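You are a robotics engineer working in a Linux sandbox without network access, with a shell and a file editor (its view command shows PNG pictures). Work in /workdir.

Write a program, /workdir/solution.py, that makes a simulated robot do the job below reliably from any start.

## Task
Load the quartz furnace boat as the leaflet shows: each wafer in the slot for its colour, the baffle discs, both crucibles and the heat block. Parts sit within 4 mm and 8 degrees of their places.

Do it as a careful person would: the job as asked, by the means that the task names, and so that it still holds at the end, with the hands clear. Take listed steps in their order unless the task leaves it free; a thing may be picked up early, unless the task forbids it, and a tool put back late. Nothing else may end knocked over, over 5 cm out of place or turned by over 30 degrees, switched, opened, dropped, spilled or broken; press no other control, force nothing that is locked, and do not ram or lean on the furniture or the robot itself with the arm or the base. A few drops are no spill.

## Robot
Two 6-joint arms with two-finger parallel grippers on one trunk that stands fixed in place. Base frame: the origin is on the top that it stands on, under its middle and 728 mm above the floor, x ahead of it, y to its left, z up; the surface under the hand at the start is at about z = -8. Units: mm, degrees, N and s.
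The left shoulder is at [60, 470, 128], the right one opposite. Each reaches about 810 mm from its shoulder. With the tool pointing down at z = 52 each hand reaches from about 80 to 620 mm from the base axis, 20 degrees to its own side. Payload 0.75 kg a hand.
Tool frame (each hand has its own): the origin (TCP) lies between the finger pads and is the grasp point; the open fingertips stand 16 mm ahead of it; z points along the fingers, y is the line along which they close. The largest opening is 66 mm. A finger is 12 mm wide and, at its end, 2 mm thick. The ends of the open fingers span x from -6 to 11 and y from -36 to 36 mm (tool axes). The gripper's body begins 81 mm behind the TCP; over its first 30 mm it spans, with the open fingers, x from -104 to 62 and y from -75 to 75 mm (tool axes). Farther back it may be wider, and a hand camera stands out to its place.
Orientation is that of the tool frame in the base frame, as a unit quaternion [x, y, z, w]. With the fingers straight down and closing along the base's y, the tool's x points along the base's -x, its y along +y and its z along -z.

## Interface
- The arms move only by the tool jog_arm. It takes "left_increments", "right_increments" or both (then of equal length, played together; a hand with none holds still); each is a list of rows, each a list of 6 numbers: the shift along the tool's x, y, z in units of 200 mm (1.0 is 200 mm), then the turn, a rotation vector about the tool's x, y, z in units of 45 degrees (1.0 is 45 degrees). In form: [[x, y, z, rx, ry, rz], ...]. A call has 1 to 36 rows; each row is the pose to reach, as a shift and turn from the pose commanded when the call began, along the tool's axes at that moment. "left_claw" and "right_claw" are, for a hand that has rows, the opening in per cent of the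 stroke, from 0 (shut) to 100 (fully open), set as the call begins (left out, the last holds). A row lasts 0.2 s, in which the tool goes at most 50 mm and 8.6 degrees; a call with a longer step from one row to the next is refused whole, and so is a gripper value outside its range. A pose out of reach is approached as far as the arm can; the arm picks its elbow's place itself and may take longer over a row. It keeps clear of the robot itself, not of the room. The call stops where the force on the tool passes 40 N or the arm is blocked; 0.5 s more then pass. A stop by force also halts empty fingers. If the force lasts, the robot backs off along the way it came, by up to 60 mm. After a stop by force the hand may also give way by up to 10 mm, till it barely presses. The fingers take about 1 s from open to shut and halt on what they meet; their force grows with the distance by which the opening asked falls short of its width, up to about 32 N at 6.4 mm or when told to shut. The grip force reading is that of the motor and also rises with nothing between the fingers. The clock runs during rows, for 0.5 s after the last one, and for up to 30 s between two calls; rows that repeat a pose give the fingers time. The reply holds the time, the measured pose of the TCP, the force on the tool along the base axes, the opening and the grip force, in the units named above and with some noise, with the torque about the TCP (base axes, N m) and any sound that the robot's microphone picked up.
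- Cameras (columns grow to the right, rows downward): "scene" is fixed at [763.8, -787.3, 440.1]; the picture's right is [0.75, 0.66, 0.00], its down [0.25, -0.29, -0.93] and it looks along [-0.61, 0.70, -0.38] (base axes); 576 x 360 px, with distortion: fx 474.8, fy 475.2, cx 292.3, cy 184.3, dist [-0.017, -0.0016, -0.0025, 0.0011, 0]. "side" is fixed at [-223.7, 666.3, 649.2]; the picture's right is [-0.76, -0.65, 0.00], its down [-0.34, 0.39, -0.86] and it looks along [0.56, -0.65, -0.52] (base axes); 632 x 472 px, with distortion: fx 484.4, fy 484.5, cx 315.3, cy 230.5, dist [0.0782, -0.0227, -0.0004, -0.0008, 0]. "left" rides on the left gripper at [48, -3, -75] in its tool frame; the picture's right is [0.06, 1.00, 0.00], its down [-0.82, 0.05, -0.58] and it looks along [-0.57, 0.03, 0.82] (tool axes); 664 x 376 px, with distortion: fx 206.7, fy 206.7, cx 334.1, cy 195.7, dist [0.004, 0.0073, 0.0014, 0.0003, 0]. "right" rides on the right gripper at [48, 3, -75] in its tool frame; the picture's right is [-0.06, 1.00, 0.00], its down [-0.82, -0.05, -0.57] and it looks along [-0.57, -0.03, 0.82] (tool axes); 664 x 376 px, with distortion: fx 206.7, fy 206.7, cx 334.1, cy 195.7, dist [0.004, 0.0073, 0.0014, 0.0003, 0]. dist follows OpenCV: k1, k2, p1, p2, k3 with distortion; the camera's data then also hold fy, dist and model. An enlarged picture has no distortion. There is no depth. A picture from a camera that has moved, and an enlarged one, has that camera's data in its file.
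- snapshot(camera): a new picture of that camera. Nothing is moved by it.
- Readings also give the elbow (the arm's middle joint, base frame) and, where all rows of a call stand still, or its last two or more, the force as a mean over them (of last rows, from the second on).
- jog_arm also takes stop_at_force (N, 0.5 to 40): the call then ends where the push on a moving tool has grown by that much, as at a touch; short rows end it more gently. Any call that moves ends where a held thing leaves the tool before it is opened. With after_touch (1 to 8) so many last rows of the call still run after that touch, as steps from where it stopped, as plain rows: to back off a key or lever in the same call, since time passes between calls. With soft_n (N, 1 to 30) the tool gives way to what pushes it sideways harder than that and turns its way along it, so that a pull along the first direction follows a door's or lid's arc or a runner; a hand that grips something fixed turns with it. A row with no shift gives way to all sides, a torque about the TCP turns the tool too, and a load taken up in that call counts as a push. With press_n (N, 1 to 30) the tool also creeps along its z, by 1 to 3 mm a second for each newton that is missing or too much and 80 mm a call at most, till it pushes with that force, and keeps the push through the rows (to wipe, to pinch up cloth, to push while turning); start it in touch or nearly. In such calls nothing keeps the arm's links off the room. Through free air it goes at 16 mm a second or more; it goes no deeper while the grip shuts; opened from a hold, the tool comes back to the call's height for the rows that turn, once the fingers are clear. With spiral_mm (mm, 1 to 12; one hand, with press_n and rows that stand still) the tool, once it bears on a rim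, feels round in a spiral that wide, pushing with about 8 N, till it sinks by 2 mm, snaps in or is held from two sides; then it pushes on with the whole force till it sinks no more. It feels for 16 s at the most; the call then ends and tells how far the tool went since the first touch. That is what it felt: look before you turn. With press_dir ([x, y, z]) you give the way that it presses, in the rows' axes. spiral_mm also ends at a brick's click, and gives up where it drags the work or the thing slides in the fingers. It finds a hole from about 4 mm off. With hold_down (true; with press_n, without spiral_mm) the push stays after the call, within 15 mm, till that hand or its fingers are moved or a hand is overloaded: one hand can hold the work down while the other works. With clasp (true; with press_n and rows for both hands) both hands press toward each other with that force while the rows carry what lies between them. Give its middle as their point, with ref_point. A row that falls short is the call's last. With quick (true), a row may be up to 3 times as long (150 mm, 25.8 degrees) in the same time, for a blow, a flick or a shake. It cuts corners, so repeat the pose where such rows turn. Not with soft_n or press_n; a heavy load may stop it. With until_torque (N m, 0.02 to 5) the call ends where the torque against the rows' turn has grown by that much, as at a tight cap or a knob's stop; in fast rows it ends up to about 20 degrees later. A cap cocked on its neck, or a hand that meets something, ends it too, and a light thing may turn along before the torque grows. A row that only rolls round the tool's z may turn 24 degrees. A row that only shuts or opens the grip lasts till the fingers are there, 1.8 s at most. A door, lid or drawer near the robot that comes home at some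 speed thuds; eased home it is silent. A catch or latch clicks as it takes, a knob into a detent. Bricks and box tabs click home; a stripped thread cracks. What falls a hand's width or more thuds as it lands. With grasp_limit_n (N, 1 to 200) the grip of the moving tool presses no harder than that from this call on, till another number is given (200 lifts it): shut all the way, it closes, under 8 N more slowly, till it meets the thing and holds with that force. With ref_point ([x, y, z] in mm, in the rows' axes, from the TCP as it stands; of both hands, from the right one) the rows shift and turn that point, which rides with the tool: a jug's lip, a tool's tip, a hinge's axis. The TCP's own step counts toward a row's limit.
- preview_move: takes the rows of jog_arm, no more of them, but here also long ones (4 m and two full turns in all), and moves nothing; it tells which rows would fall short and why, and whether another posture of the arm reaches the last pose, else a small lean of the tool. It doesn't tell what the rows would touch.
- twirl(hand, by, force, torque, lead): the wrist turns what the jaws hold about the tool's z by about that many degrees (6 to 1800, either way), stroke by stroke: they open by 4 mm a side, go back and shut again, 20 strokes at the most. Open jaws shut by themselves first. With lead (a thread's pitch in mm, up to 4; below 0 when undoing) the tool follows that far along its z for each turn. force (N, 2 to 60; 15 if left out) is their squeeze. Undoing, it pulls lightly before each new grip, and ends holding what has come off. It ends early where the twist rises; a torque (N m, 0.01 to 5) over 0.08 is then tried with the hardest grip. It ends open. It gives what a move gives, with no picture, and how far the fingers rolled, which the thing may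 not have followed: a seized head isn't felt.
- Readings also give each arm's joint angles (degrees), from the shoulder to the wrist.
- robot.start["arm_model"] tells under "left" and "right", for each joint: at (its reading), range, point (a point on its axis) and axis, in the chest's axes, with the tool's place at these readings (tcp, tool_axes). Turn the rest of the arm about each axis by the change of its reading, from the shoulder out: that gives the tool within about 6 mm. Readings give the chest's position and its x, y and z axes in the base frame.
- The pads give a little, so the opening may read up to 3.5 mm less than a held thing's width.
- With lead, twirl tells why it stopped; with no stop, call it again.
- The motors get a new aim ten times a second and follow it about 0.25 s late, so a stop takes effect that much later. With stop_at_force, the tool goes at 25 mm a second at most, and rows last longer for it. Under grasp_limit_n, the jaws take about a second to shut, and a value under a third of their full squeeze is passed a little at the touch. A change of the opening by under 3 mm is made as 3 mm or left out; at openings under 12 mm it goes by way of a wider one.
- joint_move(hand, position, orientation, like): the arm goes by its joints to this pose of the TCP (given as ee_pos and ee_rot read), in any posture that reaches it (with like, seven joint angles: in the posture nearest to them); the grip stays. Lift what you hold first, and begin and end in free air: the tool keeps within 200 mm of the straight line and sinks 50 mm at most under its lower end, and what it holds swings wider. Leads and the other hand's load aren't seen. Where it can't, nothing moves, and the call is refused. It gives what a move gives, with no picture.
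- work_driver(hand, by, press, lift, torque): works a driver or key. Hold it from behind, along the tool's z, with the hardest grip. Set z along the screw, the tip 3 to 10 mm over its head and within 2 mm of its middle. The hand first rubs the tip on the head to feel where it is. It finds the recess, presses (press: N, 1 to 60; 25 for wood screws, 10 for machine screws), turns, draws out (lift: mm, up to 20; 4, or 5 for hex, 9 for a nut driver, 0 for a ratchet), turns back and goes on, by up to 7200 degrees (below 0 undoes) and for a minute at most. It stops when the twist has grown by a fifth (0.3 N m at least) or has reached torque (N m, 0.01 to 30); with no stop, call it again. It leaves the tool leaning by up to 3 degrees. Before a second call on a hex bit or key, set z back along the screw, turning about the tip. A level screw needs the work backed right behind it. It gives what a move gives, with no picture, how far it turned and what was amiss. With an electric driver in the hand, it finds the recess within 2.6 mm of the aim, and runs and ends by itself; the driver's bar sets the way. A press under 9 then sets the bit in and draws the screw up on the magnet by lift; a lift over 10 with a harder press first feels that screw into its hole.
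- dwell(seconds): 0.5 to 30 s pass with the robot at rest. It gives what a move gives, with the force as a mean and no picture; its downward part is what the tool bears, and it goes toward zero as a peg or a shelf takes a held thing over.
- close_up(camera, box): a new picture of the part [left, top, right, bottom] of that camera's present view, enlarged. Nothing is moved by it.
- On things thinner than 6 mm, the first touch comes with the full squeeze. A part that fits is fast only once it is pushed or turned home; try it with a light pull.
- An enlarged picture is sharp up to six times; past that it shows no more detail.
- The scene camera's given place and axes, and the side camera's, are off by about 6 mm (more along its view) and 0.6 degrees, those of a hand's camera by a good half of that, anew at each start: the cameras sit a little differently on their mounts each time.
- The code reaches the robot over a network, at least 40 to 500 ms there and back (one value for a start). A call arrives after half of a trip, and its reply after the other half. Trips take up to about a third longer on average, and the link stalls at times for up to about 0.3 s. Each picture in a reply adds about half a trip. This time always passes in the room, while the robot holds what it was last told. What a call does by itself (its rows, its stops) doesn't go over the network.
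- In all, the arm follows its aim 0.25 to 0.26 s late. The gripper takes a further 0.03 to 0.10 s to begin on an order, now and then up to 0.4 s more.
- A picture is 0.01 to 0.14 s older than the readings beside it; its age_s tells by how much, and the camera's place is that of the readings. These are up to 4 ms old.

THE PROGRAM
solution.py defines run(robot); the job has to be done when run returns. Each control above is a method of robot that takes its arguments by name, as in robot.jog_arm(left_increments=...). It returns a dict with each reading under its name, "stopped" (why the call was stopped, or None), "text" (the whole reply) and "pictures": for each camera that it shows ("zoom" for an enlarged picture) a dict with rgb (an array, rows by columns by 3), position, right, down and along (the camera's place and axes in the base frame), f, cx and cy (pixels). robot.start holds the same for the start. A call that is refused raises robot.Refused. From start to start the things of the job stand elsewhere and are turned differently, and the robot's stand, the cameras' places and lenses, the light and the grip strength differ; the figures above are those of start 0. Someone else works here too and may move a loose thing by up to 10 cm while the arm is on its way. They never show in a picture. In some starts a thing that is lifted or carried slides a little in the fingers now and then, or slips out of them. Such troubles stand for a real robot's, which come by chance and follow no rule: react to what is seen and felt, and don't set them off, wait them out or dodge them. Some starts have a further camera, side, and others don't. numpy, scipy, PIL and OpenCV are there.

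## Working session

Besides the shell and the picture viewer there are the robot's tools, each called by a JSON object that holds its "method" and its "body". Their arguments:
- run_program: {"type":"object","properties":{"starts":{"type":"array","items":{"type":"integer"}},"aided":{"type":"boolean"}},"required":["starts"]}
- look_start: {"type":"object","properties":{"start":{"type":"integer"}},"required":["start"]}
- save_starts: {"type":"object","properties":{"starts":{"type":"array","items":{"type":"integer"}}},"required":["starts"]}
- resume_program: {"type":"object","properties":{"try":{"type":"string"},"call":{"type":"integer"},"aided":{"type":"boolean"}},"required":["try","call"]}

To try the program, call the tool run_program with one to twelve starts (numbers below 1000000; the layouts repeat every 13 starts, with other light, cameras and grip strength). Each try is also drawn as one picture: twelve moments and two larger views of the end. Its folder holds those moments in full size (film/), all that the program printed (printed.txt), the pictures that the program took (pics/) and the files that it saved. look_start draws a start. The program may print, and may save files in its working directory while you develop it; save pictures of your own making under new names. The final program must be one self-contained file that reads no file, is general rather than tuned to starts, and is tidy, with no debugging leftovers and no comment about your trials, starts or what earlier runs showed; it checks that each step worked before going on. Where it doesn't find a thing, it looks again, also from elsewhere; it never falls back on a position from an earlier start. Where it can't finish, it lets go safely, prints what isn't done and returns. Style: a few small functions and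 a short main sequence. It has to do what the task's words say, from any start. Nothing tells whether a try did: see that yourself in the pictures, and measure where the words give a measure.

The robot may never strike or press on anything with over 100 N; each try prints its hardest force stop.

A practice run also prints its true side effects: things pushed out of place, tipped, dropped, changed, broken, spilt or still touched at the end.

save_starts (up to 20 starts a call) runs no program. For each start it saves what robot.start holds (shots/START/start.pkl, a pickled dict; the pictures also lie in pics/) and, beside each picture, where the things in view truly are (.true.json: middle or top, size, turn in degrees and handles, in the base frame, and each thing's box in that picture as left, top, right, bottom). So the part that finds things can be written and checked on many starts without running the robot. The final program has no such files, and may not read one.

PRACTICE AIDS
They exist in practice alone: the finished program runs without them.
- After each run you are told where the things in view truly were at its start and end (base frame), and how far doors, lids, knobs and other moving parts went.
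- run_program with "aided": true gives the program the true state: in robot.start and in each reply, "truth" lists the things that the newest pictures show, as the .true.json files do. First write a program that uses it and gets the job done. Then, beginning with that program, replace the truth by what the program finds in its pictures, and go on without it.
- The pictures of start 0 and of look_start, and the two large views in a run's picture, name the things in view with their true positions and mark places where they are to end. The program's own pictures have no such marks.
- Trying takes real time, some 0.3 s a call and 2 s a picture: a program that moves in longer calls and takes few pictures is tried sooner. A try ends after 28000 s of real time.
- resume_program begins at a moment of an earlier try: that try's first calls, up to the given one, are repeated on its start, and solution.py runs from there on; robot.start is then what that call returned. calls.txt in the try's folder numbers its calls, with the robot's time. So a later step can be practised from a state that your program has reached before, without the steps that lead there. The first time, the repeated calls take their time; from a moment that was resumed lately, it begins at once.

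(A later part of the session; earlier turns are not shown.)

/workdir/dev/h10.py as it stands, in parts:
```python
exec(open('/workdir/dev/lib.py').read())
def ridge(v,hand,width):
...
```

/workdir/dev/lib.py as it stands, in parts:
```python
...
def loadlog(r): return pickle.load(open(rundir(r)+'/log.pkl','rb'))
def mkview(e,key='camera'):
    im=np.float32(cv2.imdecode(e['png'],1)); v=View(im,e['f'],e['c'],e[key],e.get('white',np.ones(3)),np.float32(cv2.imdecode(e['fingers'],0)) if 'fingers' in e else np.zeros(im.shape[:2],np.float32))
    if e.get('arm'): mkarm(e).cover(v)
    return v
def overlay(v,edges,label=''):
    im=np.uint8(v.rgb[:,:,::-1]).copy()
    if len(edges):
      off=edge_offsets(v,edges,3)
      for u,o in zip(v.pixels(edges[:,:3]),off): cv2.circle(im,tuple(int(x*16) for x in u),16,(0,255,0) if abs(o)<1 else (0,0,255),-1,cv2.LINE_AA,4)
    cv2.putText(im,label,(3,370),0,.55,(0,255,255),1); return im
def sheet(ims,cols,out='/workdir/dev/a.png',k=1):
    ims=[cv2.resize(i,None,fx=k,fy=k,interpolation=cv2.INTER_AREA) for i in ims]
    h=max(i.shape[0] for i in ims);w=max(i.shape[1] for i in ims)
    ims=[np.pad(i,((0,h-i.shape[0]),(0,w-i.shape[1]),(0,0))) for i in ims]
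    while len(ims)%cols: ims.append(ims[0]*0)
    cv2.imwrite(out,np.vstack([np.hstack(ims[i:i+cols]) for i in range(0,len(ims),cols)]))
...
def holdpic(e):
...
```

{"method": "run_program", "body": {"starts": [101,102,103,104,105,106,107,108,109,110,111,112], "aided": true}}

```text
start 101: the program ran to its end; ended at 614 s after 364 calls; force stops 0; side effects: none; picture: runs/014_start101/film.png
truly, at the start (base frame, mm): coated wafer middle [219.0, 115.0, 34.0], turned 3.0 degrees; dummy wafer middle [249.0, 117.0, 34.0], turned 3.0 degrees; baffle disc middle [279.0, 119.0, 34.0], turned 3.0 degrees; coated wafer middle [309.0, 120.0, 34.0], turned 3.0 degrees; coated wafer middle [339.0, 122.0, 34.0], turned 3.0 degrees; coated wafer middle [252.0, -494.0, 34.0], turned 3.0 degrees; coated wafer middle [282.0, -492.0, 34.0], turned 3.0 degrees; baffle disc middle [312.0, -491.0, 34.0], turned 3.0 degrees; coated wafer middle [342.0, -489.0, 34.0], turned 3.0 degrees; dummy wafer middle [372.0, -487.0, 34.0], turned 3.0 degrees; sulfur crucible middle [154.0, 61.0, 10.0], turned 41.0 degrees; oxide crucible middle [441.0, 201.0, 10.0], turned 41.0 degrees; heat block middle [466.0, -194.0, 22.0], turned -66.0 degrees; gun chimney middle [242.0, 527.0, 94.0], turned -87.0 degrees; ground shield middle [242.0, 527.0, 54.0], turned -87.0 degrees; magnetron leaflet middle [611.0, 547.0, 131.0], turned -87.0 degrees
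truly, at the end (base frame, mm): coated wafer middle [311.0, -190.0, 40.0], turned 93.0 degrees; dummy wafer middle [309.0, -145.0, 40.0], turned 93.0 degrees; baffle disc middle [308.0, -124.0, 40.0], turned -87.0 degrees; coated wafer middle [315.0, -255.0, 40.0], turned 93.0 degrees; coated wafer middle [313.0, -234.0, 39.0], turned -87.0 degrees; coated wafer middle [312.0, -211.0, 40.0], turned -87.0 degrees; coated wafer middle [310.0, -168.0, 39.0], turned 93.0 degrees; baffle disc middle [318.0, -322.0, 40.0], turned 93.0 degrees; coated wafer middle [316.0, -278.0, 40.0], turned 93.0 degrees; dummy wafer middle [317.0, -299.0, 40.0], turned -87.0 degrees; sulfur crucible middle [303.0, -19.0, 22.0], turned 93.0 degrees; oxide crucible middle [305.0, -75.0, 22.0], turned -87.0 degrees; heat block middle [320.0, -361.0, 35.0], turned 93.0 degrees; gun chimney middle [242.0, 527.0, 94.0], turned -87.0 degrees; ground shield middle [242.0, 527.0, 54.0], turned -87.0 degrees; eroded target middle [241.0, 357.0, 27.0], turned -87.0 degrees

start 102: the program ran to its end; ended at 644 s after 376 calls; force stops 0; side effects: none; picture: runs/014_start102/film.png
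truly, at the start (base frame, mm): coated wafer middle [240.0, 210.0, 33.0], turned 2.0 degrees; dummy wafer middle [270.0, 211.0, 33.0], turned 2.0 degrees; baffle disc middle [300.0, 213.0, 33.0], turned 2.0 degrees; coated wafer middle [330.0, 214.0, 33.0], turned 2.0 degrees; coated wafer middle [360.0, 215.0, 33.0], turned 2.0 degrees; coated wafer middle [266.0, -399.0, 33.0], turned 2.0 degrees; coated wafer middle [296.0, -398.0, 33.0], turned 2.0 degrees; baffle disc middle [326.0, -397.0, 33.0], turned 2.0 degrees; coated wafer middle [356.0, -395.0, 33.0], turned 2.0 degrees; dummy wafer middle [386.0, -394.0, 33.0], turned 2.0 degrees; sulfur crucible middle [447.0, -159.0, 9.0], turned -47.0 degrees; oxide crucible middle [181.0, -240.0, 9.0], turned 125.0 degrees; heat block middle [433.0, -73.0, 22.0], turned 169.0 degrees; quartz boat middle [328.0, -91.0, 21.0], turned -88.0 degrees; furnace boat leaflet middle [624.0, -82.0, 131.0], turned -80.0 degrees
truly, at the end (base frame, mm): coated wafer middle [332.0, -183.0, 39.0], turned -87.0 degrees; dummy wafer middle [333.0, -205.0, 39.0], turned -88.0 degrees; baffle disc middle [325.0, -29.0, 39.0], turned 92.0 degrees; coated wafer middle [331.0, -162.0, 39.0], turned -88.0 degrees; coated wafer middle [330.0, -139.0, 39.0], turned -88.0 degrees; coated wafer middle [329.0, -118.0, 39.0], turned -88.0 degrees; coated wafer middle [327.0, -73.0, 39.0], turned -88.0 degrees; baffle disc middle [334.0, -227.0, 39.0], turned 92.0 degrees; coated wafer middle [328.0, -95.0, 39.0], turned 93.0 degrees; dummy wafer middle [326.0, -52.0, 39.0], turned -88.0 degrees; sulfur crucible middle [320.0, 74.0, 21.0], turned 93.0 degrees; oxide crucible middle [322.0, 18.0, 21.0], turned 92.0 degrees; heat block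 middle [335.0, -267.0, 34.0], turned 92.0 degrees; gun chimney middle [268.0, 622.0, 93.0], turned -88.0 degrees; eroded target middle [265.0, 451.0, 26.0], turned -88.0 degrees; ground shield middle [268.0, 622.0, 54.0], turned -88.0 degrees
oxide crucible: something is in the right hand's way

start 103: the program ran to its end; ended at 698 s after 378 calls; force stops 0; side effects: none; picture: runs/014_start103/film.png
truly, at the start (base frame, mm): coated wafer middle [254.0, 187.0, 34.0], turned 1.0 degrees; dummy wafer middle [284.0, 187.0, 34.0], turned 1.0 degrees; baffle disc middle [314.0, 188.0, 34.0], turned 1.0 degrees; coated wafer middle [344.0, 188.0, 34.0], turned 1.0 degrees; coated wafer middle [374.0, 189.0, 34.0], turned 1.0 degrees; coated wafer middle [266.0, -423.0, 34.0], turned 1.0 degrees; coated wafer middle [296.0, -423.0, 34.0], turned 1.0 degrees; baffle disc middle [326.0, -422.0, 34.0], turned 1.0 degrees; coated wafer middle [356.0, -422.0, 34.0], turned 1.0 degrees; dummy wafer middle [386.0, -421.0, 34.0], turned 1.0 degrees; sulfur crucible middle [447.0, 23.0, 10.0], turned 35.0 degrees; oxide crucible middle [212.0, -173.0, 10.0], turned 53.0 degrees; heat block middle [499.0, -417.0, 22.0], turned 72.0 degrees; gun chimney middle [292.0, 597.0, 94.0], turned -89.0 degrees; eroded target middle [285.0, 427.0, 27.0], turned -89.0 degrees; ground shield middle [292.0, 597.0, 54.0], turned -89.0 degrees
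truly, at the end (base frame, mm): coated wafer middle [337.0, -209.0, 39.0], turned -89.0 degrees; dummy wafer middle [334.0, -77.0, 39.0], turned -89.0 degrees; baffle disc middle [334.0, -54.0, 40.0], turned -89.0 degrees; coated wafer middle [336.0, -187.0, 39.0], turned -89.0 degrees; coated wafer middle [336.0, -165.0, 40.0], turned -89.0 degrees; coated wafer middle [336.0, -143.0, 39.0], turned -89.0 degrees; coated wafer middle [335.0, -99.0, 40.0], turned -89.0 degrees; baffle disc middle [338.0, -252.0, 40.0], turned 91.0 degrees; coated wafer middle [335.0, -120.0, 40.0], turned -89.0 degrees; dummy wafer middle [337.0, -231.0, 40.0], turned -89.0 degrees; sulfur crucible middle [333.0, 49.0, 22.0], turned 91.0 degrees; oxide crucible middle [333.0, -7.0, 22.0], turned 90.0 degrees; heat block middle [338.0, -292.0, 35.0], turned -89.0 degrees; gun chimney middle [292.0, 597.0, 94.0], turned -89.0 degrees; eroded target middle [285.0, 427.0, 27.0], turned -89.0 degrees; ground shield middle [292.0, 597.0, 54.0], turned -89.0 degrees
oxide crucible: it is no longer where it was seen
heat block: it does not sit right
heat block: it is no longer where it was seen
heat block: it is nowhere to be seen
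heat block: it is nowhere to be seen
NOT DONE heat block

start 104: the program ran to its end; ended at 626 s after 366 calls; force stops 0; side effects: none; picture: runs/014_start104/film.png
truly, at the start (base frame, mm): coated wafer middle [220.0, 155.0, 27.0], turned 2.0 degrees; dummy wafer middle [250.0, 156.0, 27.0], turned 2.0 degrees; baffle disc middle [280.0, 158.0, 27.0], turned 2.0 degrees; coated wafer middle [310.0, 159.0, 27.0], turned 2.0 degrees; coated wafer middle [340.0, 160.0, 27.0], turned 2.0 degrees; coated wafer middle [245.0, -454.0, 27.0], turned 2.0 degrees; coated wafer middle [274.0, -453.0, 27.0], turned 2.0 degrees; baffle disc middle [304.0, -452.0, 27.0], turned 2.0 degrees; coated wafer middle [334.0, -451.0, 27.0], turned 2.0 degrees; dummy wafer middle [364.0, -450.0, 27.0], turned 2.0 degrees; sulfur crucible middle [426.0, -138.0, 3.0], turned 95.0 degrees; oxide crucible middle [85.0, 117.0, 3.0], turned -79.0 degrees; heat block middle [214.0, -302.0, 15.0], turned 83.0 degrees; quartz boat middle [307.0, -147.0, 15.0], turned -88.0 degrees; furnace boat leaflet middle [641.0, -125.0, 125.0], turned -88.0 degrees; eroded target middle [246.0, 396.0, 20.0], turned -88.0 degrees
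truly, at the end (base frame, mm): coated wafer middle [308.0, -151.0, 33.0], turned 92.0 degrees; dummy wafer middle [306.0, -107.0, 33.0], turned -88.0 degrees; baffle disc middle [305.0, -85.0, 33.0], turned -88.0 degrees; coated wafer middle [310.0, -216.0, 33.0], turned -88.0 degrees; coated wafer middle [309.0, -194.0, 33.0], turned -88.0 degrees; coated wafer middle [308.0, -173.0, 33.0], turned 92.0 degrees; coated wafer middle [307.0, -129.0, 33.0], turned -88.0 degrees; baffle disc middle [313.0, -282.0, 33.0], turned -88.0 degrees; coated wafer middle [311.0, -239.0, 33.0], turned 92.0 degrees; dummy wafer middle [312.0, -261.0, 33.0], turned 92.0 degrees; sulfur crucible middle [301.0, 20.0, 15.0], turned -88.0 degrees; oxide crucible middle [303.0, -36.0, 15.0], turned 92.0 degrees; heat block middle [314.0, -323.0, 28.0], turned 92.0 degrees; gun chimney middle [249.0, 567.0, 87.0], turned -88.0 degrees; ground shield middle [249.0, 567.0, 47.0], turned -88.0 degrees; eroded target middle [246.0, 396.0, 20.0], turned -88.0 degrees
dummy wafer of slot 2: it does not sit right
dummy wafer of slot 2: it is nowhere to be seen
dummy wafer of slot 2: it is nowhere to be seen
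dummy wafer of slot 2: it is nowhere to be seen
NOT DONE dummy wafer of slot 2

start 105: the program ran to its end; ended at 562 s after 310 calls; force stops 0; side effects: none; picture: runs/014_start105/film.png
truly, at the start (base frame, mm): coated wafer middle [216.0, 108.0, 27.0], turned 0.0 degrees; dummy wafer middle [246.0, 108.0, 27.0], turned 0.0 degrees; baffle disc middle [276.0, 108.0, 27.0], turned 0.0 degrees; coated wafer middle [306.0, 108.0, 27.0], turned 0.0 degrees; coated wafer middle [336.0, 108.0, 27.0], turned 0.0 degrees; coated wafer middle [216.0, -502.0, 27.0], turned 0.0 degrees; coated wafer middle [246.0, -502.0, 27.0], turned 0.0 degrees; baffle disc middle [276.0, -502.0, 27.0], turned 0.0 degrees; coated wafer middle [306.0, -502.0, 27.0], turned 0.0 degrees; dummy wafer middle [336.0, -502.0, 27.0], turned 0.0 degrees; sulfur crucible middle [359.0, -197.0, 3.0], turned 2.0 degrees; oxide crucible middle [138.0, 17.0, 3.0], turned 45.0 degrees; heat block middle [490.0, -379.0, 15.0], turned -29.0 degrees; gun chimney middle [261.0, 518.0, 87.0], turned -90.0 degrees; ground shield middle [261.0, 518.0, 47.0], turned -90.0 degrees; eroded target middle [251.0, 348.0, 20.0], turned -90.0 degrees
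truly, at the end (base frame, mm): coated wafer middle [291.0, -288.0, 33.0], turned 90.0 degrees; dummy wafer middle [291.0, -156.0, 32.0], turned 90.0 degrees; baffle disc middle [292.0, -134.0, 33.0], turned 90.0 degrees; coated wafer middle [291.0, -267.0, 33.0], turned -90.0 degrees; coated wafer middle [291.0, -245.0, 33.0], turned 90.0 degrees; coated wafer middle [291.0, -222.0, 33.0], turned -90.0 degrees; coated wafer middle [291.0, -178.0, 32.0], turned -90.0 degrees; baffle disc middle [291.0, -332.0, 33.0], turned 90.0 degrees; coated wafer middle [291.0, -200.0, 32.0], turned 90.0 degrees; dummy wafer middle [291.0, -310.0, 33.0], turned -90.0 degrees; sulfur crucible middle [292.0, -30.0, 15.0], turned 90.0 degrees; oxide crucible middle [292.0, -86.0, 15.0], turned 89.0 degrees; heat block middle [291.0, -372.0, 28.0], turned -90.0 degrees; gun chimney middle [261.0, 518.0, 87.0], turned -90.0 degrees; ground shield middle [261.0, 518.0, 47.0], turned -90.0 degrees; eroded target middle [251.0, 348.0, 20.0], turned -90.0 degrees

start 106: the program ran to its end; ended at 705 s after 362 calls; force stops 0; side effects: none; picture: runs/014_start106/film.png
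truly, at the start (base frame, mm): coated wafer middle [196.0, 229.0, 27.0], turned 0.0 degrees; dummy wafer middle [226.0, 229.0, 27.0], turned 0.0 degrees; baffle disc middle [255.0, 229.0, 27.0], turned 0.0 degrees; coated wafer middle [286.0, 229.0, 27.0], turned 0.0 degrees; coated wafer middle [316.0, 229.0, 27.0], turned 0.0 degrees; coated wafer middle [196.0, -381.0, 27.0], turned 0.0 degrees; coated wafer middle [226.0, -381.0, 27.0], turned 0.0 degrees; baffle disc middle [256.0, -381.0, 27.0], turned 0.0 degrees; coated wafer middle [286.0, -381.0, 27.0], turned 0.0 degrees; dummy wafer middle [316.0, -381.0, 27.0], turned 0.0 degrees; sulfur crucible middle [410.0, 138.0, 3.0], turned -54.0 degrees; oxide crucible middle [63.0, -82.0, 3.0], turned 90.0 degrees; heat block middle [156.0, -54.0, 16.0], turned 78.0 degrees; quartz boat middle [271.0, -76.0, 15.0], turned -90.0 degrees; furnace boat leaflet middle [538.0, -179.0, 125.0], turned -75.0 degrees
truly, at the end (base frame, mm): coated wafer middle [271.0, -168.0, 33.0], turned -90.0 degrees; dummy wafer middle [271.0, -35.0, 33.0], turned -90.0 degrees; baffle disc middle [271.0, -13.0, 33.0], turned 90.0 degrees; coated wafer middle [271.0, -57.0, 33.0], turned -90.0 degrees; coated wafer middle [271.0, -124.0, 33.0], turned -90.0 degrees; coated wafer middle [271.0, -101.0, 33.0], turned 90.0 degrees; coated wafer middle [271.0, -145.0, 33.0], turned 90.0 degrees; baffle disc middle [271.0, -211.0, 33.0], turned -90.0 degrees; coated wafer middle [271.0, -80.0, 33.0], turned -90.0 degrees; dummy wafer middle [271.0, -190.0, 33.0], turned -90.0 degrees; sulfur crucible middle [271.0, 90.0, 15.0], turned 90.0 degrees; oxide crucible middle [271.0, 35.0, 15.0], turned -90.0 degrees; heat block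 middle [271.0, -250.0, 28.0], turned 90.0 degrees; eroded target middle [230.0, 469.0, 20.0], turned -90.0 degrees; gun chimney middle [240.0, 639.0, 87.0], turned -90.0 degrees; ground shield middle [240.0, 639.0, 48.0], turned -90.0 degrees
coated wafer of slot 5: something is in the right hand's way

start 107: the program ran to its end; ended at 612 s after 325 calls; force stops 0; side effects: none; picture: runs/014_start107/film.png
truly, at the start (base frame, mm): coated wafer middle [233.0, 187.0, 31.0], turned -1.0 degrees; dummy wafer middle [263.0, 186.0, 31.0], turned -1.0 degrees; baffle disc middle [293.0, 186.0, 31.0], turned -1.0 degrees; coated wafer middle [323.0, 186.0, 31.0], turned -1.0 degrees; coated wafer middle [353.0, 185.0, 31.0], turned -1.0 degrees; coated wafer middle [226.0, -423.0, 31.0], turned -1.0 degrees; coated wafer middle [256.0, -424.0, 31.0], turned -1.0 degrees; baffle disc middle [286.0, -424.0, 31.0], turned -1.0 degrees; coated wafer middle [316.0, -424.0, 31.0], turned -1.0 degrees; dummy wafer middle [346.0, -425.0, 31.0], turned -1.0 degrees; sulfur crucible middle [410.0, 236.0, 7.0], turned 162.0 degrees; oxide crucible middle [206.0, -241.0, 7.0], turned 45.0 degrees; heat block middle [156.0, -154.0, 20.0], turned -32.0 degrees; gun chimney middle [282.0, 596.0, 91.0], turned -91.0 degrees; ground shield middle [282.0, 596.0, 51.0], turned -91.0 degrees; eroded target middle [270.0, 426.0, 24.0], turned -91.0 degrees
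truly, at the end (base frame, mm): coated wafer middle [303.0, -211.0, 37.0], turned -91.0 degrees; dummy wafer middle [305.0, -79.0, 37.0], turned -91.0 degrees; baffle disc middle [305.0, -57.0, 37.0], turned -91.0 degrees; coated wafer middle [304.0, -189.0, 37.0], turned -91.0 degrees; coated wafer middle [304.0, -167.0, 37.0], turned -91.0 degrees; coated wafer middle [304.0, -145.0, 37.0], turned 89.0 degrees; coated wafer middle [305.0, -101.0, 37.0], turned 89.0 degrees; baffle disc middle [303.0, -255.0, 37.0], turned -90.0 degrees; coated wafer middle [304.0, -123.0, 37.0], turned 89.0 degrees; dummy wafer middle [303.0, -233.0, 37.0], turned -91.0 degrees; sulfur crucible middle [306.0, 47.0, 19.0], turned 89.0 degrees; oxide crucible middle [305.0, -10.0, 19.0], turned 89.0 degrees; heat block middle [303.0, -295.0, 32.0], turned -91.0 degrees; gun chimney middle [282.0, 596.0, 91.0], turned -91.0 degrees; quartz boat middle [304.0, -119.0, 19.0], turned -91.0 degrees; eroded target middle [270.0, 426.0, 24.0], turned -91.0 degrees
heat block: it does not sit right
heat block: it is no longer where it was seen
 {self.side} arm {reply['stopped']}")
<run_path>.Trouble: the right arm stopped in row 7 (right hand): the arm was blocked (upper arm on something outside); the commanded pose is now the measured one

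start 108: the program ran to its end; ended at 762 s after 405 calls; force stops 0; side effects: none; picture: runs/014_start108/film.png
truly, at the start (base frame, mm): coated wafer middle [201.0, 220.0, 31.0], turned 7.0 degrees; dummy wafer middle [231.0, 223.0, 31.0], turned 7.0 degrees; baffle disc middle [260.0, 227.0, 31.0], turned 7.0 degrees; coated wafer middle [290.0, 231.0, 31.0], turned 7.0 degrees; coated wafer middle [320.0, 235.0, 31.0], turned 7.0 degrees; coated wafer middle [278.0, -386.0, 31.0], turned 7.0 degrees; coated wafer middle [308.0, -382.0, 31.0], turned 7.0 degrees; baffle disc middle [337.0, -378.0, 31.0], turned 7.0 degrees; coated wafer middle [367.0, -374.0, 31.0], turned 7.0 degrees; dummy wafer middle [397.0, -370.0, 31.0], turned 7.0 degrees; sulfur crucible middle [412.0, 190.0, 7.0], turned 117.0 degrees; oxide crucible middle [444.0, 49.0, 7.0], turned -86.0 degrees; heat block middle [477.0, -164.0, 19.0], turned 0.0 degrees; quartz boat middle [314.0, -74.0, 19.0], turned -83.0 degrees; furnace boat leaflet middle [659.0, -127.0, 128.0], turned -79.0 degrees
truly, at the end (base frame, mm): coated wafer middle [325.0, -164.0, 37.0], turned -83.0 degrees; dummy wafer middle [309.0, -34.0, 37.0], turned 97.0 degrees; baffle disc middle [306.0, -11.0, 37.0], turned 97.0 degrees; coated wafer middle [323.0, -143.0, 37.0], turned -83.0 degrees; coated wafer middle [320.0, -121.0, 37.0], turned -83.0 degrees; coated wafer middle [317.0, -99.0, 37.0], turned 97.0 degrees; coated wafer middle [311.0, -55.0, 37.0], turned 97.0 degrees; baffle disc middle [331.0, -208.0, 37.0], turned 97.0 degrees; coated wafer middle [314.0, -77.0, 37.0], turned -83.0 degrees; dummy wafer middle [328.0, -186.0, 37.0], turned -83.0 degrees; sulfur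 crucible middle [293.0, 92.0, 19.0], turned -83.0 degrees; oxide crucible middle [300.0, 35.0, 19.0], turned -82.0 degrees; heat block middle [336.0, -246.0, 32.0], turned 97.0 degrees; magnetron leaflet middle [559.0, 679.0, 128.0], turned -83.0 degrees; quartz boat middle [314.0, -73.0, 19.0], turned -83.0 degrees
sulfur crucible: it is no longer where it was seen

start 109: the program ran to its end; ended at 887 s after 441 calls; force stops 1, the hardest at 42 N; side effects: fb oxide is still touched; picture: runs/014_start109/film.png
truly, at the start (base frame, mm): coated wafer middle [232.0, 174.0, 34.0], turned 1.0 degrees; dummy wafer middle [262.0, 174.0, 34.0], turned 1.0 degrees; baffle disc middle [292.0, 175.0, 34.0], turned 1.0 degrees; coated wafer middle [322.0, 175.0, 34.0], turned 1.0 degrees; coated wafer middle [352.0, 176.0, 34.0], turned 1.0 degrees; coated wafer middle [242.0, -436.0, 34.0], turned 1.0 degrees; coated wafer middle [272.0, -436.0, 34.0], turned 1.0 degrees; baffle disc middle [302.0, -435.0, 34.0], turned 1.0 degrees; coated wafer middle [332.0, -435.0, 34.0], turned 1.0 degrees; dummy wafer middle [362.0, -434.0, 34.0], turned 1.0 degrees; sulfur crucible middle [383.0, -148.0, 10.0], turned -15.0 degrees; oxide crucible middle [368.0, 291.0, 10.0], turned 16.0 degrees; heat block middle [572.0, -351.0, 22.0], turned 53.0 degrees; gun chimney middle [271.0, 584.0, 94.0], turned -89.0 degrees; ground shield middle [271.0, 584.0, 54.0], turned -89.0 degrees; eroded target middle [263.0, 414.0, 27.0], turned -89.0 degrees
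truly, at the end (base frame, mm): coated wafer middle [313.0, -222.0, 40.0], turned -89.0 degrees; dummy wafer middle [311.0, -90.0, 40.0], turned -89.0 degrees; baffle disc middle [311.0, -69.0, 40.0], turned -89.0 degrees; coated wafer middle [313.0, -201.0, 40.0], turned -89.0 degrees; coated wafer middle [313.0, -178.0, 40.0], turned -89.0 degrees; coated wafer middle [312.0, -157.0, 40.0], turned 91.0 degrees; coated wafer middle [312.0, -113.0, 40.0], turned -89.0 degrees; baffle disc middle [314.0, -267.0, 40.0], turned -89.0 degrees; coated wafer middle [312.0, -135.0, 40.0], turned -89.0 degrees; dummy wafer middle [314.0, -244.0, 40.0], turned -89.0 degrees; sulfur crucible middle [294.0, 32.0, 30.0], turned 75.0 degrees; oxide crucible middle [300.0, 471.0, 228.0], turned 0.0 degrees; heat block middle [315.0, -307.0, 35.0], turned -89.0 degrees; gun chimney middle [271.0, 584.0, 94.0], turned -89.0 degrees; ground shield middle [271.0, 584.0, 54.0], turned -89.0 degrees; eroded target middle [263.0, 414.0, 27.0], turned -89.0 degrees
oxide crucible: something is in the left hand's way
oxide crucible: something is in the left hand's way
oxide crucible: something is in the left hand's way
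oxide crucible: the left arm stopped in row 19 (left hand): the force on the tool passed its limit at 42 N (the readings are from after the stop); the commanded pose is now the measured one
NOT DONE oxide crucible
sulfur crucible: the right camera does not show the boat or a rack where expected
sulfur crucible: the right camera does not show the boat or a rack where expected
sulfur crucible: the right camera does not show the boat or a rack where expected
sulfur crucible: the right camera does not show the boat or a rack where expected
NOT DONE sulfur crucible

start 110: the program ran to its end; ended at 580 s after 353 calls; force stops 0; side effects: none; picture: runs/014_start110/film.png
truly, at the start (base frame, mm): coated wafer middle [220.0, 174.0, 31.0], turned 3.0 degrees; dummy wafer middle [250.0, 175.0, 31.0], turned 3.0 degrees; baffle disc middle [280.0, 176.0, 31.0], turned 3.0 degrees; coated wafer middle [310.0, 178.0, 31.0], turned 3.0 degrees; coated wafer middle [340.0, 179.0, 31.0], turned 3.0 degrees; coated wafer middle [249.0, -436.0, 31.0], turned 3.0 degrees; coated wafer middle [279.0, -434.0, 31.0], turned 3.0 degrees; baffle disc middle [309.0, -433.0, 31.0], turned 3.0 degrees; coated wafer middle [339.0, -431.0, 31.0], turned 3.0 degrees; dummy wafer middle [369.0, -430.0, 31.0], turned 3.0 degrees; sulfur crucible middle [375.0, -131.0, 7.0], turned -25.0 degrees; oxide crucible middle [98.0, -100.0, 7.0], turned 67.0 degrees; heat block middle [160.0, -182.0, 19.0], turned -63.0 degrees; gun chimney middle [246.0, 585.0, 91.0], turned -87.0 degrees; eroded target middle [244.0, 415.0, 24.0], turned -87.0 degrees; ground shield middle [246.0, 585.0, 51.0], turned -87.0 degrees
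truly, at the end (base frame, mm): coated wafer middle [310.0, -131.0, 37.0], turned -87.0 degrees; dummy wafer middle [315.0, -241.0, 37.0], turned -87.0 degrees; baffle disc middle [306.0, -65.0, 37.0], turned -87.0 degrees; coated wafer middle [313.0, -197.0, 37.0], turned -87.0 degrees; coated wafer middle [312.0, -175.0, 36.0], turned -87.0 degrees; coated wafer middle [311.0, -153.0, 37.0], turned 93.0 degrees; coated wafer middle [308.0, -109.0, 37.0], turned -87.0 degrees; baffle disc middle [316.0, -263.0, 37.0], turned -87.0 degrees; coated wafer middle [314.0, -219.0, 37.0], turned 93.0 degrees; dummy wafer middle [307.0, -87.0, 37.0], turned -87.0 degrees; sulfur crucible middle [302.0, 38.0, 19.0], turned -87.0 degrees; oxide crucible middle [304.0, -17.0, 19.0], turned 92.0 degrees; heat block middle [318.0, -303.0, 32.0], turned -87.0 degrees; gun chimney middle [246.0, 585.0, 91.0], turned -87.0 degrees; ground shield middle [246.0, 585.0, 51.0], turned -87.0 degrees; eroded target middle [244.0, 415.0, 24.0], turned -87.0 degrees

start 111: the program ran to its end; ended at 583 s after 340 calls; force stops 0; side effects: none; picture: runs/014_start111/film.png
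truly, at the start (base frame, mm): coated wafer middle [245.0, 166.0, 25.0], turned -3.0 degrees; dummy wafer middle [275.0, 165.0, 25.0], turned -3.0 degrees; baffle disc middle [305.0, 163.0, 25.0], turned -3.0 degrees; coated wafer middle [335.0, 162.0, 25.0], turned -3.0 degrees; coated wafer middle [365.0, 160.0, 25.0], turned -3.0 degrees; coated wafer middle [213.0, -443.0, 25.0], turned -3.0 degrees; coated wafer middle [243.0, -444.0, 25.0], turned -3.0 degrees; baffle disc middle [273.0, -446.0, 25.0], turned -3.0 degrees; coated wafer middle [303.0, -447.0, 25.0], turned -3.0 degrees; dummy wafer middle [333.0, -449.0, 25.0], turned -3.0 degrees; sulfur crucible middle [435.0, -236.0, 1.0], turned 118.0 degrees; oxide crucible middle [126.0, -223.0, 1.0], turned 83.0 degrees; heat block middle [363.0, -269.0, 14.0], turned -39.0 degrees; gun chimney middle [312.0, 574.0, 85.0], turned -93.0 degrees; ground shield middle [312.0, 574.0, 46.0], turned -93.0 degrees; eroded target middle [293.0, 404.0, 18.0], turned -93.0 degrees
truly, at the end (base frame, mm): coated wafer middle [303.0, -146.0, 31.0], turned -93.0 degrees; dummy wafer middle [306.0, -102.0, 31.0], turned -93.0 degrees; baffle disc middle [307.0, -80.0, 31.0], turned -93.0 degrees; coated wafer middle [300.0, -212.0, 31.0], turned -93.0 degrees; coated wafer middle [301.0, -190.0, 31.0], turned -93.0 degrees; coated wafer middle [302.0, -168.0, 31.0], turned 87.0 degrees; coated wafer middle [305.0, -124.0, 31.0], turned 87.0 degrees; baffle disc middle [297.0, -278.0, 31.0], turned -93.0 degrees; coated wafer middle [299.0, -234.0, 31.0], turned -93.0 degrees; dummy wafer middle [298.0, -256.0, 31.0], turned 87.0 degrees; sulfur crucible middle [312.0, 24.0, 13.0], turned 87.0 degrees; oxide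 crucible middle [309.0, -31.0, 13.0], turned 87.0 degrees; heat block middle [294.0, -317.0, 27.0], turned -93.0 degrees; gun chimney middle [312.0, 574.0, 85.0], turned -93.0 degrees; ground shield middle [312.0, 574.0, 46.0], turned -93.0 degrees; eroded target middle [293.0, 404.0, 18.0], turned -93.0 degrees

start 112: the program ran to its end; ended at 556 s after 345 calls; force stops 0; side effects: none; picture: runs/014_start112/film.png
truly, at the start (base frame, mm): coated wafer middle [238.0, 156.0, 28.0], turned -3.0 degrees; dummy wafer middle [268.0, 155.0, 28.0], turned -3.0 degrees; baffle disc middle [298.0, 153.0, 28.0], turned -3.0 degrees; coated wafer middle [328.0, 152.0, 28.0], turned -3.0 degrees; coated wafer middle [358.0, 151.0, 28.0], turned -3.0 degrees; coated wafer middle [210.0, -453.0, 28.0], turned -3.0 degrees; coated wafer middle [240.0, -455.0, 28.0], turned -3.0 degrees; baffle disc middle [270.0, -456.0, 28.0], turned -3.0 degrees; coated wafer middle [300.0, -457.0, 28.0], turned -3.0 degrees; dummy wafer middle [330.0, -459.0, 28.0], turned -3.0 degrees; sulfur crucible middle [373.0, -185.0, 4.0], turned -125.0 degrees; oxide crucible middle [209.0, -239.0, 4.0], turned -93.0 degrees; heat block middle [445.0, -542.0, 16.0], turned -102.0 degrees; gun chimney middle [302.0, 564.0, 88.0], turned -93.0 degrees; ground shield middle [302.0, 564.0, 48.0], turned -93.0 degrees; eroded target middle [284.0, 394.0, 21.0], turned -93.0 degrees
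truly, at the end (base frame, mm): coated wafer middle [294.0, -244.0, 34.0], turned -93.0 degrees; dummy wafer middle [293.0, -266.0, 34.0], turned -93.0 degrees; baffle disc middle [302.0, -90.0, 34.0], turned -93.0 degrees; coated wafer middle [295.0, -222.0, 34.0], turned -93.0 degrees; coated wafer middle [296.0, -200.0, 34.0], turned -93.0 degrees; coated wafer middle [297.0, -177.0, 34.0], turned 87.0 degrees; coated wafer middle [299.0, -134.0, 34.0], turned 87.0 degrees; baffle disc middle [292.0, -288.0, 34.0], turned -93.0 degrees; coated wafer middle [299.0, -156.0, 34.0], turned -93.0 degrees; dummy wafer middle [301.0, -112.0, 34.0], turned -93.0 degrees; sulfur crucible middle [307.0, 14.0, 16.0], turned -93.0 degrees; oxide crucible middle [304.0, -42.0, 16.0], turned -93.0 degrees; heat block middle [291.0, -328.0, 29.0], turned -93.0 degrees; gun chimney middle [302.0, 564.0, 88.0], turned -93.0 degrees; ground shield middle [302.0, 564.0, 48.0], turned -93.0 degrees; eroded target middle [284.0, 394.0, 21.0], turned -93.0 degrees
```

```bash
cd /workdir && for s in 102 106; do echo == $s; grep -B7 -A1 TROUBLE runs/014_start$s/dev.txt | cut -c1-170; done; echo == 109; grep -A34 'PART oxide' runs/014_start109/dev.txt | cut -c1-170; grep -h REPLY runs/014*/dev.txt | cut -c1-200 | head
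```

```text
== 102
[293 518s] match#149 fit 0.98 n 102 innov [-0.46  0.31  0.1  -0.01 -0.09  0.02] maha 0.5 hand [-153.29 -141.02   93.49] cpu 0.1
[295 520s] match#150 fit 0.00 n 26 innov [-0.  0.  0. -0.  0.  0.] maha 0.0 hand [-153.53 -142.99   45.03] cpu 0.0
[298 525s] opening 25.2 miss [ 0.19  0.56  0.13 -0.17  0.18  0.63]
[301 533s] match#151 fit 0.98 n 123 innov [ 0.32  0.1  -0.34 -0.05  0.05 -0.04] maha 0.4 hand [ -0.21 109.55 121.08] cpu 0.1
[301 533s] hold#152 [-1.62  0.27 -3.63  0.09  2.07  0.02] true-est [-0.7  1.4  3.4]
[303 535s] match#153 fit 0.93 n 91 innov [-0.02  0.16 -0.23 -0.04  0.    0.01] maha 0.2 hand [ -1.78 112.31  40.38] cpu 0.1
[303 535s] hold#154 [-0.08 -0.   -0.21  0.    0.42  0.23] true-est [-1.1  0.6  3.4]
[304 537s] TROUBLE oxide crucible something is in the right hand's way
[307 541s] match#155 fit 0.99 n 128 innov [-0.18 -0.17  0.09  0.05 -0.07  0.  ] maha 0.3 hand [  0.39 109.74 122.55] cpu 0.1
== 106
[66 139s] down coated wafer of slot 4 [0.91 0.49 0.7 ] in_hand [0.4  0.   6.79]
[70 146s] match#32 fit 0.98 n 498 innov [ 0.12  0.26 -0.24 -0.01 -0.09 -0.03] maha 0.6 hand [   0.19 -138.14  121.04] cpu 0.3
[70 146s] match#33 fit 0.90 n 115 innov [ 1.34  1.12 -1.2  -0.05 -0.33 -0.72] maha 0.7 hand  cpu 0.1
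[70 146s] SEATED coated wafer of slot 4 (array([ 0.13,  0.4 , -0.83,  0.68,  0.  , -0.4 ]), np.True_)
[70 146s] PART coated wafer of slot 5 [ 45.1 304.8  35.1]
[70 146s] plan coated wafer of slot 5 right [ 90. -55.   0.] [0. 0. 0.]
[74 158s] match#34 fit 0.81 n 132 innov [-0.79 -0.75 -0.18  0.1  -0.09 -0.05] maha 0.6 hand [ 44.13 273.76  60.7 ] cpu 0.1
[75 160s] TROUBLE coated wafer of slot 5 something is in the right hand's way
[78 166s] plan coated wafer of slot 5 right [ 90. -55.   0.] [0. 0. 0.]
== 109
[285 583s] PART oxide crucible [ 62.57 419.08  11.08]
[285 583s] plan oxide crucible left [17.  5.  0.] [90.  5.  0.]
[289 598s] match#145 fit 0.95 n 170 innov [ 0.84  4.74  1.07 -0.25  0.23  0.07] maha 1.5 hand  cpu 0.1
[291 601s] match#146 fit 1.00 n 174 innov [ 0.07 -0.03  0.06 -0.02 -0.01 -0.01] maha 0.7 hand  cpu 0.0
[292 601s] match#147 fit 0.94 n 789 innov [-11.15  -0.6    0.12  -0.26   3.64  -0.09] maha 3.3 hand [-20.66 137.93 184.05] cpu 0.1
[295 610s] match#148 fit 0.00 n 36 innov [ 0. -0.  0. -0. -0.  0.] maha 0.0 hand [ 69.69 421.77  92.69] cpu 0.0
[297 613s] match#149 fit 0.00 n 13 innov [-0.  0. -0.  0. -0. -0.] maha 0.0 hand [ 63.54 425.75  47.43] cpu 0.0
[300 619s] opening 25.1 miss [ 1.02 -0.17 -0.34 -0.   -0.04  0.66]
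[303 628s] match#150 fit 0.94 n 154 innov [ 6.43  0.43  0.42  0.66 -0.88  0.13] maha 2.4 hand [ -0.6  102.87 122.43] cpu 0.1
[303 628s] hold#151 [-0.9  -0.23  7.4  -0.16 -6.27 -1.17] true-est [  1.2   0.3 -10.4]
[305 631s] match#152 fit 0.82 n 93 innov [ 0.25  0.41 -0.11  0.   -0.3  -0.22] maha 0.9 hand [ -1.89 108.98  34.61] cpu 0.1
[305 631s] hold#153 [  1.38   0.05   2.73   0.12 -31.72  -0.88] true-est [  0.6  -0.9 -13.3]
[306 635s] TROUBLE oxide crucible something is in the left hand's way
[309 643s] match#154 fit 0.94 n 132 innov [ 0.34 -0.55  0.27 -0.22  0.04  0.07] maha 1.1 hand [  0.51 109.45 120.3 ] cpu 0.1
[309 643s] hold#155 [-1.98  0.64 -3.53 -0.12  5.71  1.86] true-est [ 0.8 -0.1 -9.1]
[311 647s] match#156 fit 0.85 n 108 innov [-0.38  0.92  0.61 -0.3  -0.2  -0.37] maha 1.1 hand [  0.54 104.81  34.12] cpu 0.1
[311 647s] hold#157 [ 1.46  0.32  3.67 -0.13  5.95  1.12] true-est [  0.9  -5.3 -11. ]
[316 653s] match#158 fit 0.85 n 96 innov [ 0.18  0.11 -0.2   0.12  0.13 -0.02] maha 0.8 hand [  0.54 103.78  32.25] cpu 0.1
[316 653s] hold#159 [-0.3  -0.03 -0.37 -0.23 -5.32 -0.06] true-est [  0.9  -4.3 -11.3]
[321 660s] match#160 fit 0.76 n 103 innov [-0.09  0.12 -0.05  0.09 -0.01 -0.03] maha 0.5 hand [  0.66 104.15  33.11] cpu 0.1
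[321 660s] hold#161 [ 7.66 -1.42 16.74  0.01 -9.87 -1.71] true-est [ -0.7 -13.  -27.4]
[322 663s] TROUBLE oxide crucible something is in the left hand's way
[325 671s] match#162 fit 0.90 n 110 innov [ 0.01 -0.28  0.05  0.17  0.07  0.09] maha 0.7 hand [ -0.09 110.71 120.33] cpu 0.1
[325 671s] hold#163 [ -8.09   0.64 -13.11  -0.27  -1.67   0.61] true-est [  2.4   4.1 -13.7]
[327 676s] match#164 fit 0.84 n 128 innov [-0.46  0.52  0.19  0.01 -0.12 -0.23] maha 0.8 hand [ -0.39 101.4   32.62] cpu 0.1
[327 676s] hold#165 [-3.67 -0.12 -5.77 -0.04 11.79 -0.43] true-est [ 0.2 -2.4 -6.3]
[329 678s] match#166 fit 0.83 n 105 innov [-0.24 -0.2  -0.25  0.02  0.02  0.01] maha 0.5 hand [  0.41 106.03  34.07] cpu 0.1
[329 678s] hold#167 [0.2  0.12 0.77 0.04 3.51 0.  ] true-est [ 0.6 -0.8 -8.5]
[334 685s] match#168 fit 0.84 n 100 innov [ 0.06 -0.08 -0.08 -0.02  0.07  0.01] maha 0.4 hand [  0.31 104.09  34.89] cpu 0.1
[334 685s] hold#169 [ 0.24  0.11  0.52 -0.04 -0.68  0.31] true-est [ 0.8 -0.9 -9.1]
[338 690s] match#170 fit 0.82 n 99 innov [ 0.03  0.24  0.18 -0.04  0.05 -0.01] maha 0.3 hand [ -0.33 104.96  32.44] cpu 0.1
[338 690s] hold#171 [ 1.15  0.25  3.04 -0.43 -5.49  1.12] true-est [  0.6  -2.  -11.6]
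[343 696s] match#172 fit 0.80 n 101 innov [0.31 0.24 0.28 0.09 0.04 0.02] maha 0.7 hand [  1.37 103.95  31.22] cpu 0.1
[343 696s] hold#173 [  9.19  -1.74  18.04   0.47 -15.84  -1.84] true-est [ -0.8 -10.7 -28.9]
[344 699s] TROUBLE oxide crucible something is in the left hand's way
[325 612s] REPLY ['the right upper arm leant on something, up to 40 N', 'hardest press of base, trunk or arm so far: 40 N', 'stops so far: 1', 'stopped in row 7 (right hand): the arm was blocked (uppe
[348 713s] REPLY ['stops so far: 1, the hardest at 42 N', 'stopped in row 19 (left hand): the force on the tool passed its limit at 42 N (the readings are from after the stop); the commanded pose is n
[349 716s] REPLY ['stops so far: 1, the hardest at 42 N']
[350 725s] REPLY ['stops so far: 1, the hardest at 42 N']
[351 727s] REPLY ['stops so far: 1, the hardest at 42 N']
[352 728s] REPLY ['stops so far: 1, the hardest at 42 N']
[353 734s] REPLY ['stops so far: 1, the hardest at 42 N']
[355 736s] REPLY ['stops so far: 1, the hardest at 42 N']
[357 739s] REPLY ['stops so far: 1, the hardest at 42 N']
[358 740s] REPLY ['stops so far: 1, the hardest at 42 N']
```

```bash
cd /workdir && grep -B4 -A22 'does not sit right' runs/014_start107/dev.txt | cut -c1-170 | head -40;  grep -B4 'does not sit right' runs/014_start103/dev.txt runs/014_start104/dev.txt -h| cut -c1-170
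```

```text
[313 593s] hold#160 [-0.09  0.03  0.1   0.11  0.29 -0.25] true-est [1.  0.2 1.9]
[313 593s] down heat block [ 0.03 -0.73 -0.18] in_hand [-0.96 -0.25  6.55]
[316 597s] match#161 fit 0.99 n 282 innov [-0.1  -0.08  0.07 -0.01 -0.06 -0.  ] maha 0.3 hand [  -1.71 -176.16   72.75] cpu 0.2
[316 597s] SEATED heat block (array([ 0.93, -0.06, -2.54,  7.94, -1.26,  2.65]), np.False_)
[316 597s] TROUBLE heat block it does not sit right
[319 602s] plan heat block right [  3. -35.  -0.] [0. 0. 0.]
[322 607s] match#163 fit 0.92 n 355 innov [-1.2   0.1   0.1  -0.03 -0.18  0.08] maha 1.1 hand [ -46.6  -177.26  104.11] cpu 0.2
[323 607s] match#164 fit 0.97 n 514 innov [-0.17  0.16 -0.09  0.02  0.03  0.02] maha 0.5 hand [ -46.52 -177.08  104.18] cpu 0.2
[323 607s] TROUBLE heat block it is no longer where it was seen
[325 612s] REPLY ['the right upper arm leant on something, up to 40 N', 'hardest press of base, trunk or arm so far: 40 N', 'stops so far: 1', 'stopped in row 7 (right ha
[325 612s] Traceback (most recent call last):
  File "solution.py", line 1005, in load
    arm, take, give = approach(arms, part)
                      ~~~~~~~~^^^^^^^^^^^^
  File "solution.py", line 909, in approach
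    sight_on_bench(arm, part)
    ~~~~~~~~~~~~~~^^^^^^^^^^^
  File "solution.py", line 880, in sight_on_bench
    raise Trouble("it is no longer where it was seen")
<run_path>.Trouble: it is no longer where it was seen

During handling of the above exception, another exception occurred:

Traceback (most recent call last):
  File "solution.py", line 1095, in run
    try: _run(Spy(robot))
         ~~~~^^^^^^^^^^^^
[331 615s] hold#174 [-0.09 -0.13  0.08  0.01 -0.69 -0.19] true-est [-0.2  0.   0.5]
[331 615s] down heat block [ 0.15  0.46 -0.76] in_hand [-1.45 -0.29  6.35]
[334 619s] match#175 fit 0.99 n 283 innov [-0.05  0.22 -0.15 -0.05 -0.03 -0.05] maha 0.3 hand [  -0.89 -174.05   70.57] cpu 0.2
[334 619s] SEATED heat block (array([ 0.75,  0.9 , -2.02,  7.01, -1.64,  2.14]), np.False_)
[334 619s] TROUBLE heat block it does not sit right
--
[185 323s] down dummy wafer of slot 2 [-0.16 -0.68  0.55] in_hand [-0.76  0.    7.78]
[189 329s] match#101 fit 0.99 n 469 innov [ 0.14  0.72  0.01 -0.02 -0.06 -0.09] maha 0.9 hand [  -0.88 -184.69  121.05] cpu 0.3
[189 329s] match#102 fit 0.50 n 113 innov [ 5.55 -0.58 -3.04 -0.04 -2.77  2.42] maha 2.6 hand  cpu 0.1
[189 329s] SEATED dummy wafer of slot 2 False
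[189 329s] TROUBLE dummy wafer of slot 2 it does not sit right
```

```bash
cd /workdir && cat > dev/show.py <<'E'
exec(open('/workdir/dev/lib.py').read())
ims=[]
for a in sys.argv[1:]:
    r,ids=a.split(':'); L=loadlog(r)
    for i in map(int,ids.split(',')):
        e=L[i]
        im=holdpic(e) if 'part' in e else overlay(mkview(e),e['edges'])
        cv2.putText(im,f"{r} {i}",(3,370),0,.55,(0,255,255),1); ims.append(im)
sheet(ims,3 if len(ims)>4 else 2,k=.8 if len(ims)>4 else 1)
E
python3 dev/show.py 014_start109:149,151,153,161 014_start107:162 014_start103:176 014_start104:102 014_start102:152 014_start106:34
```

```text
(no output)
```

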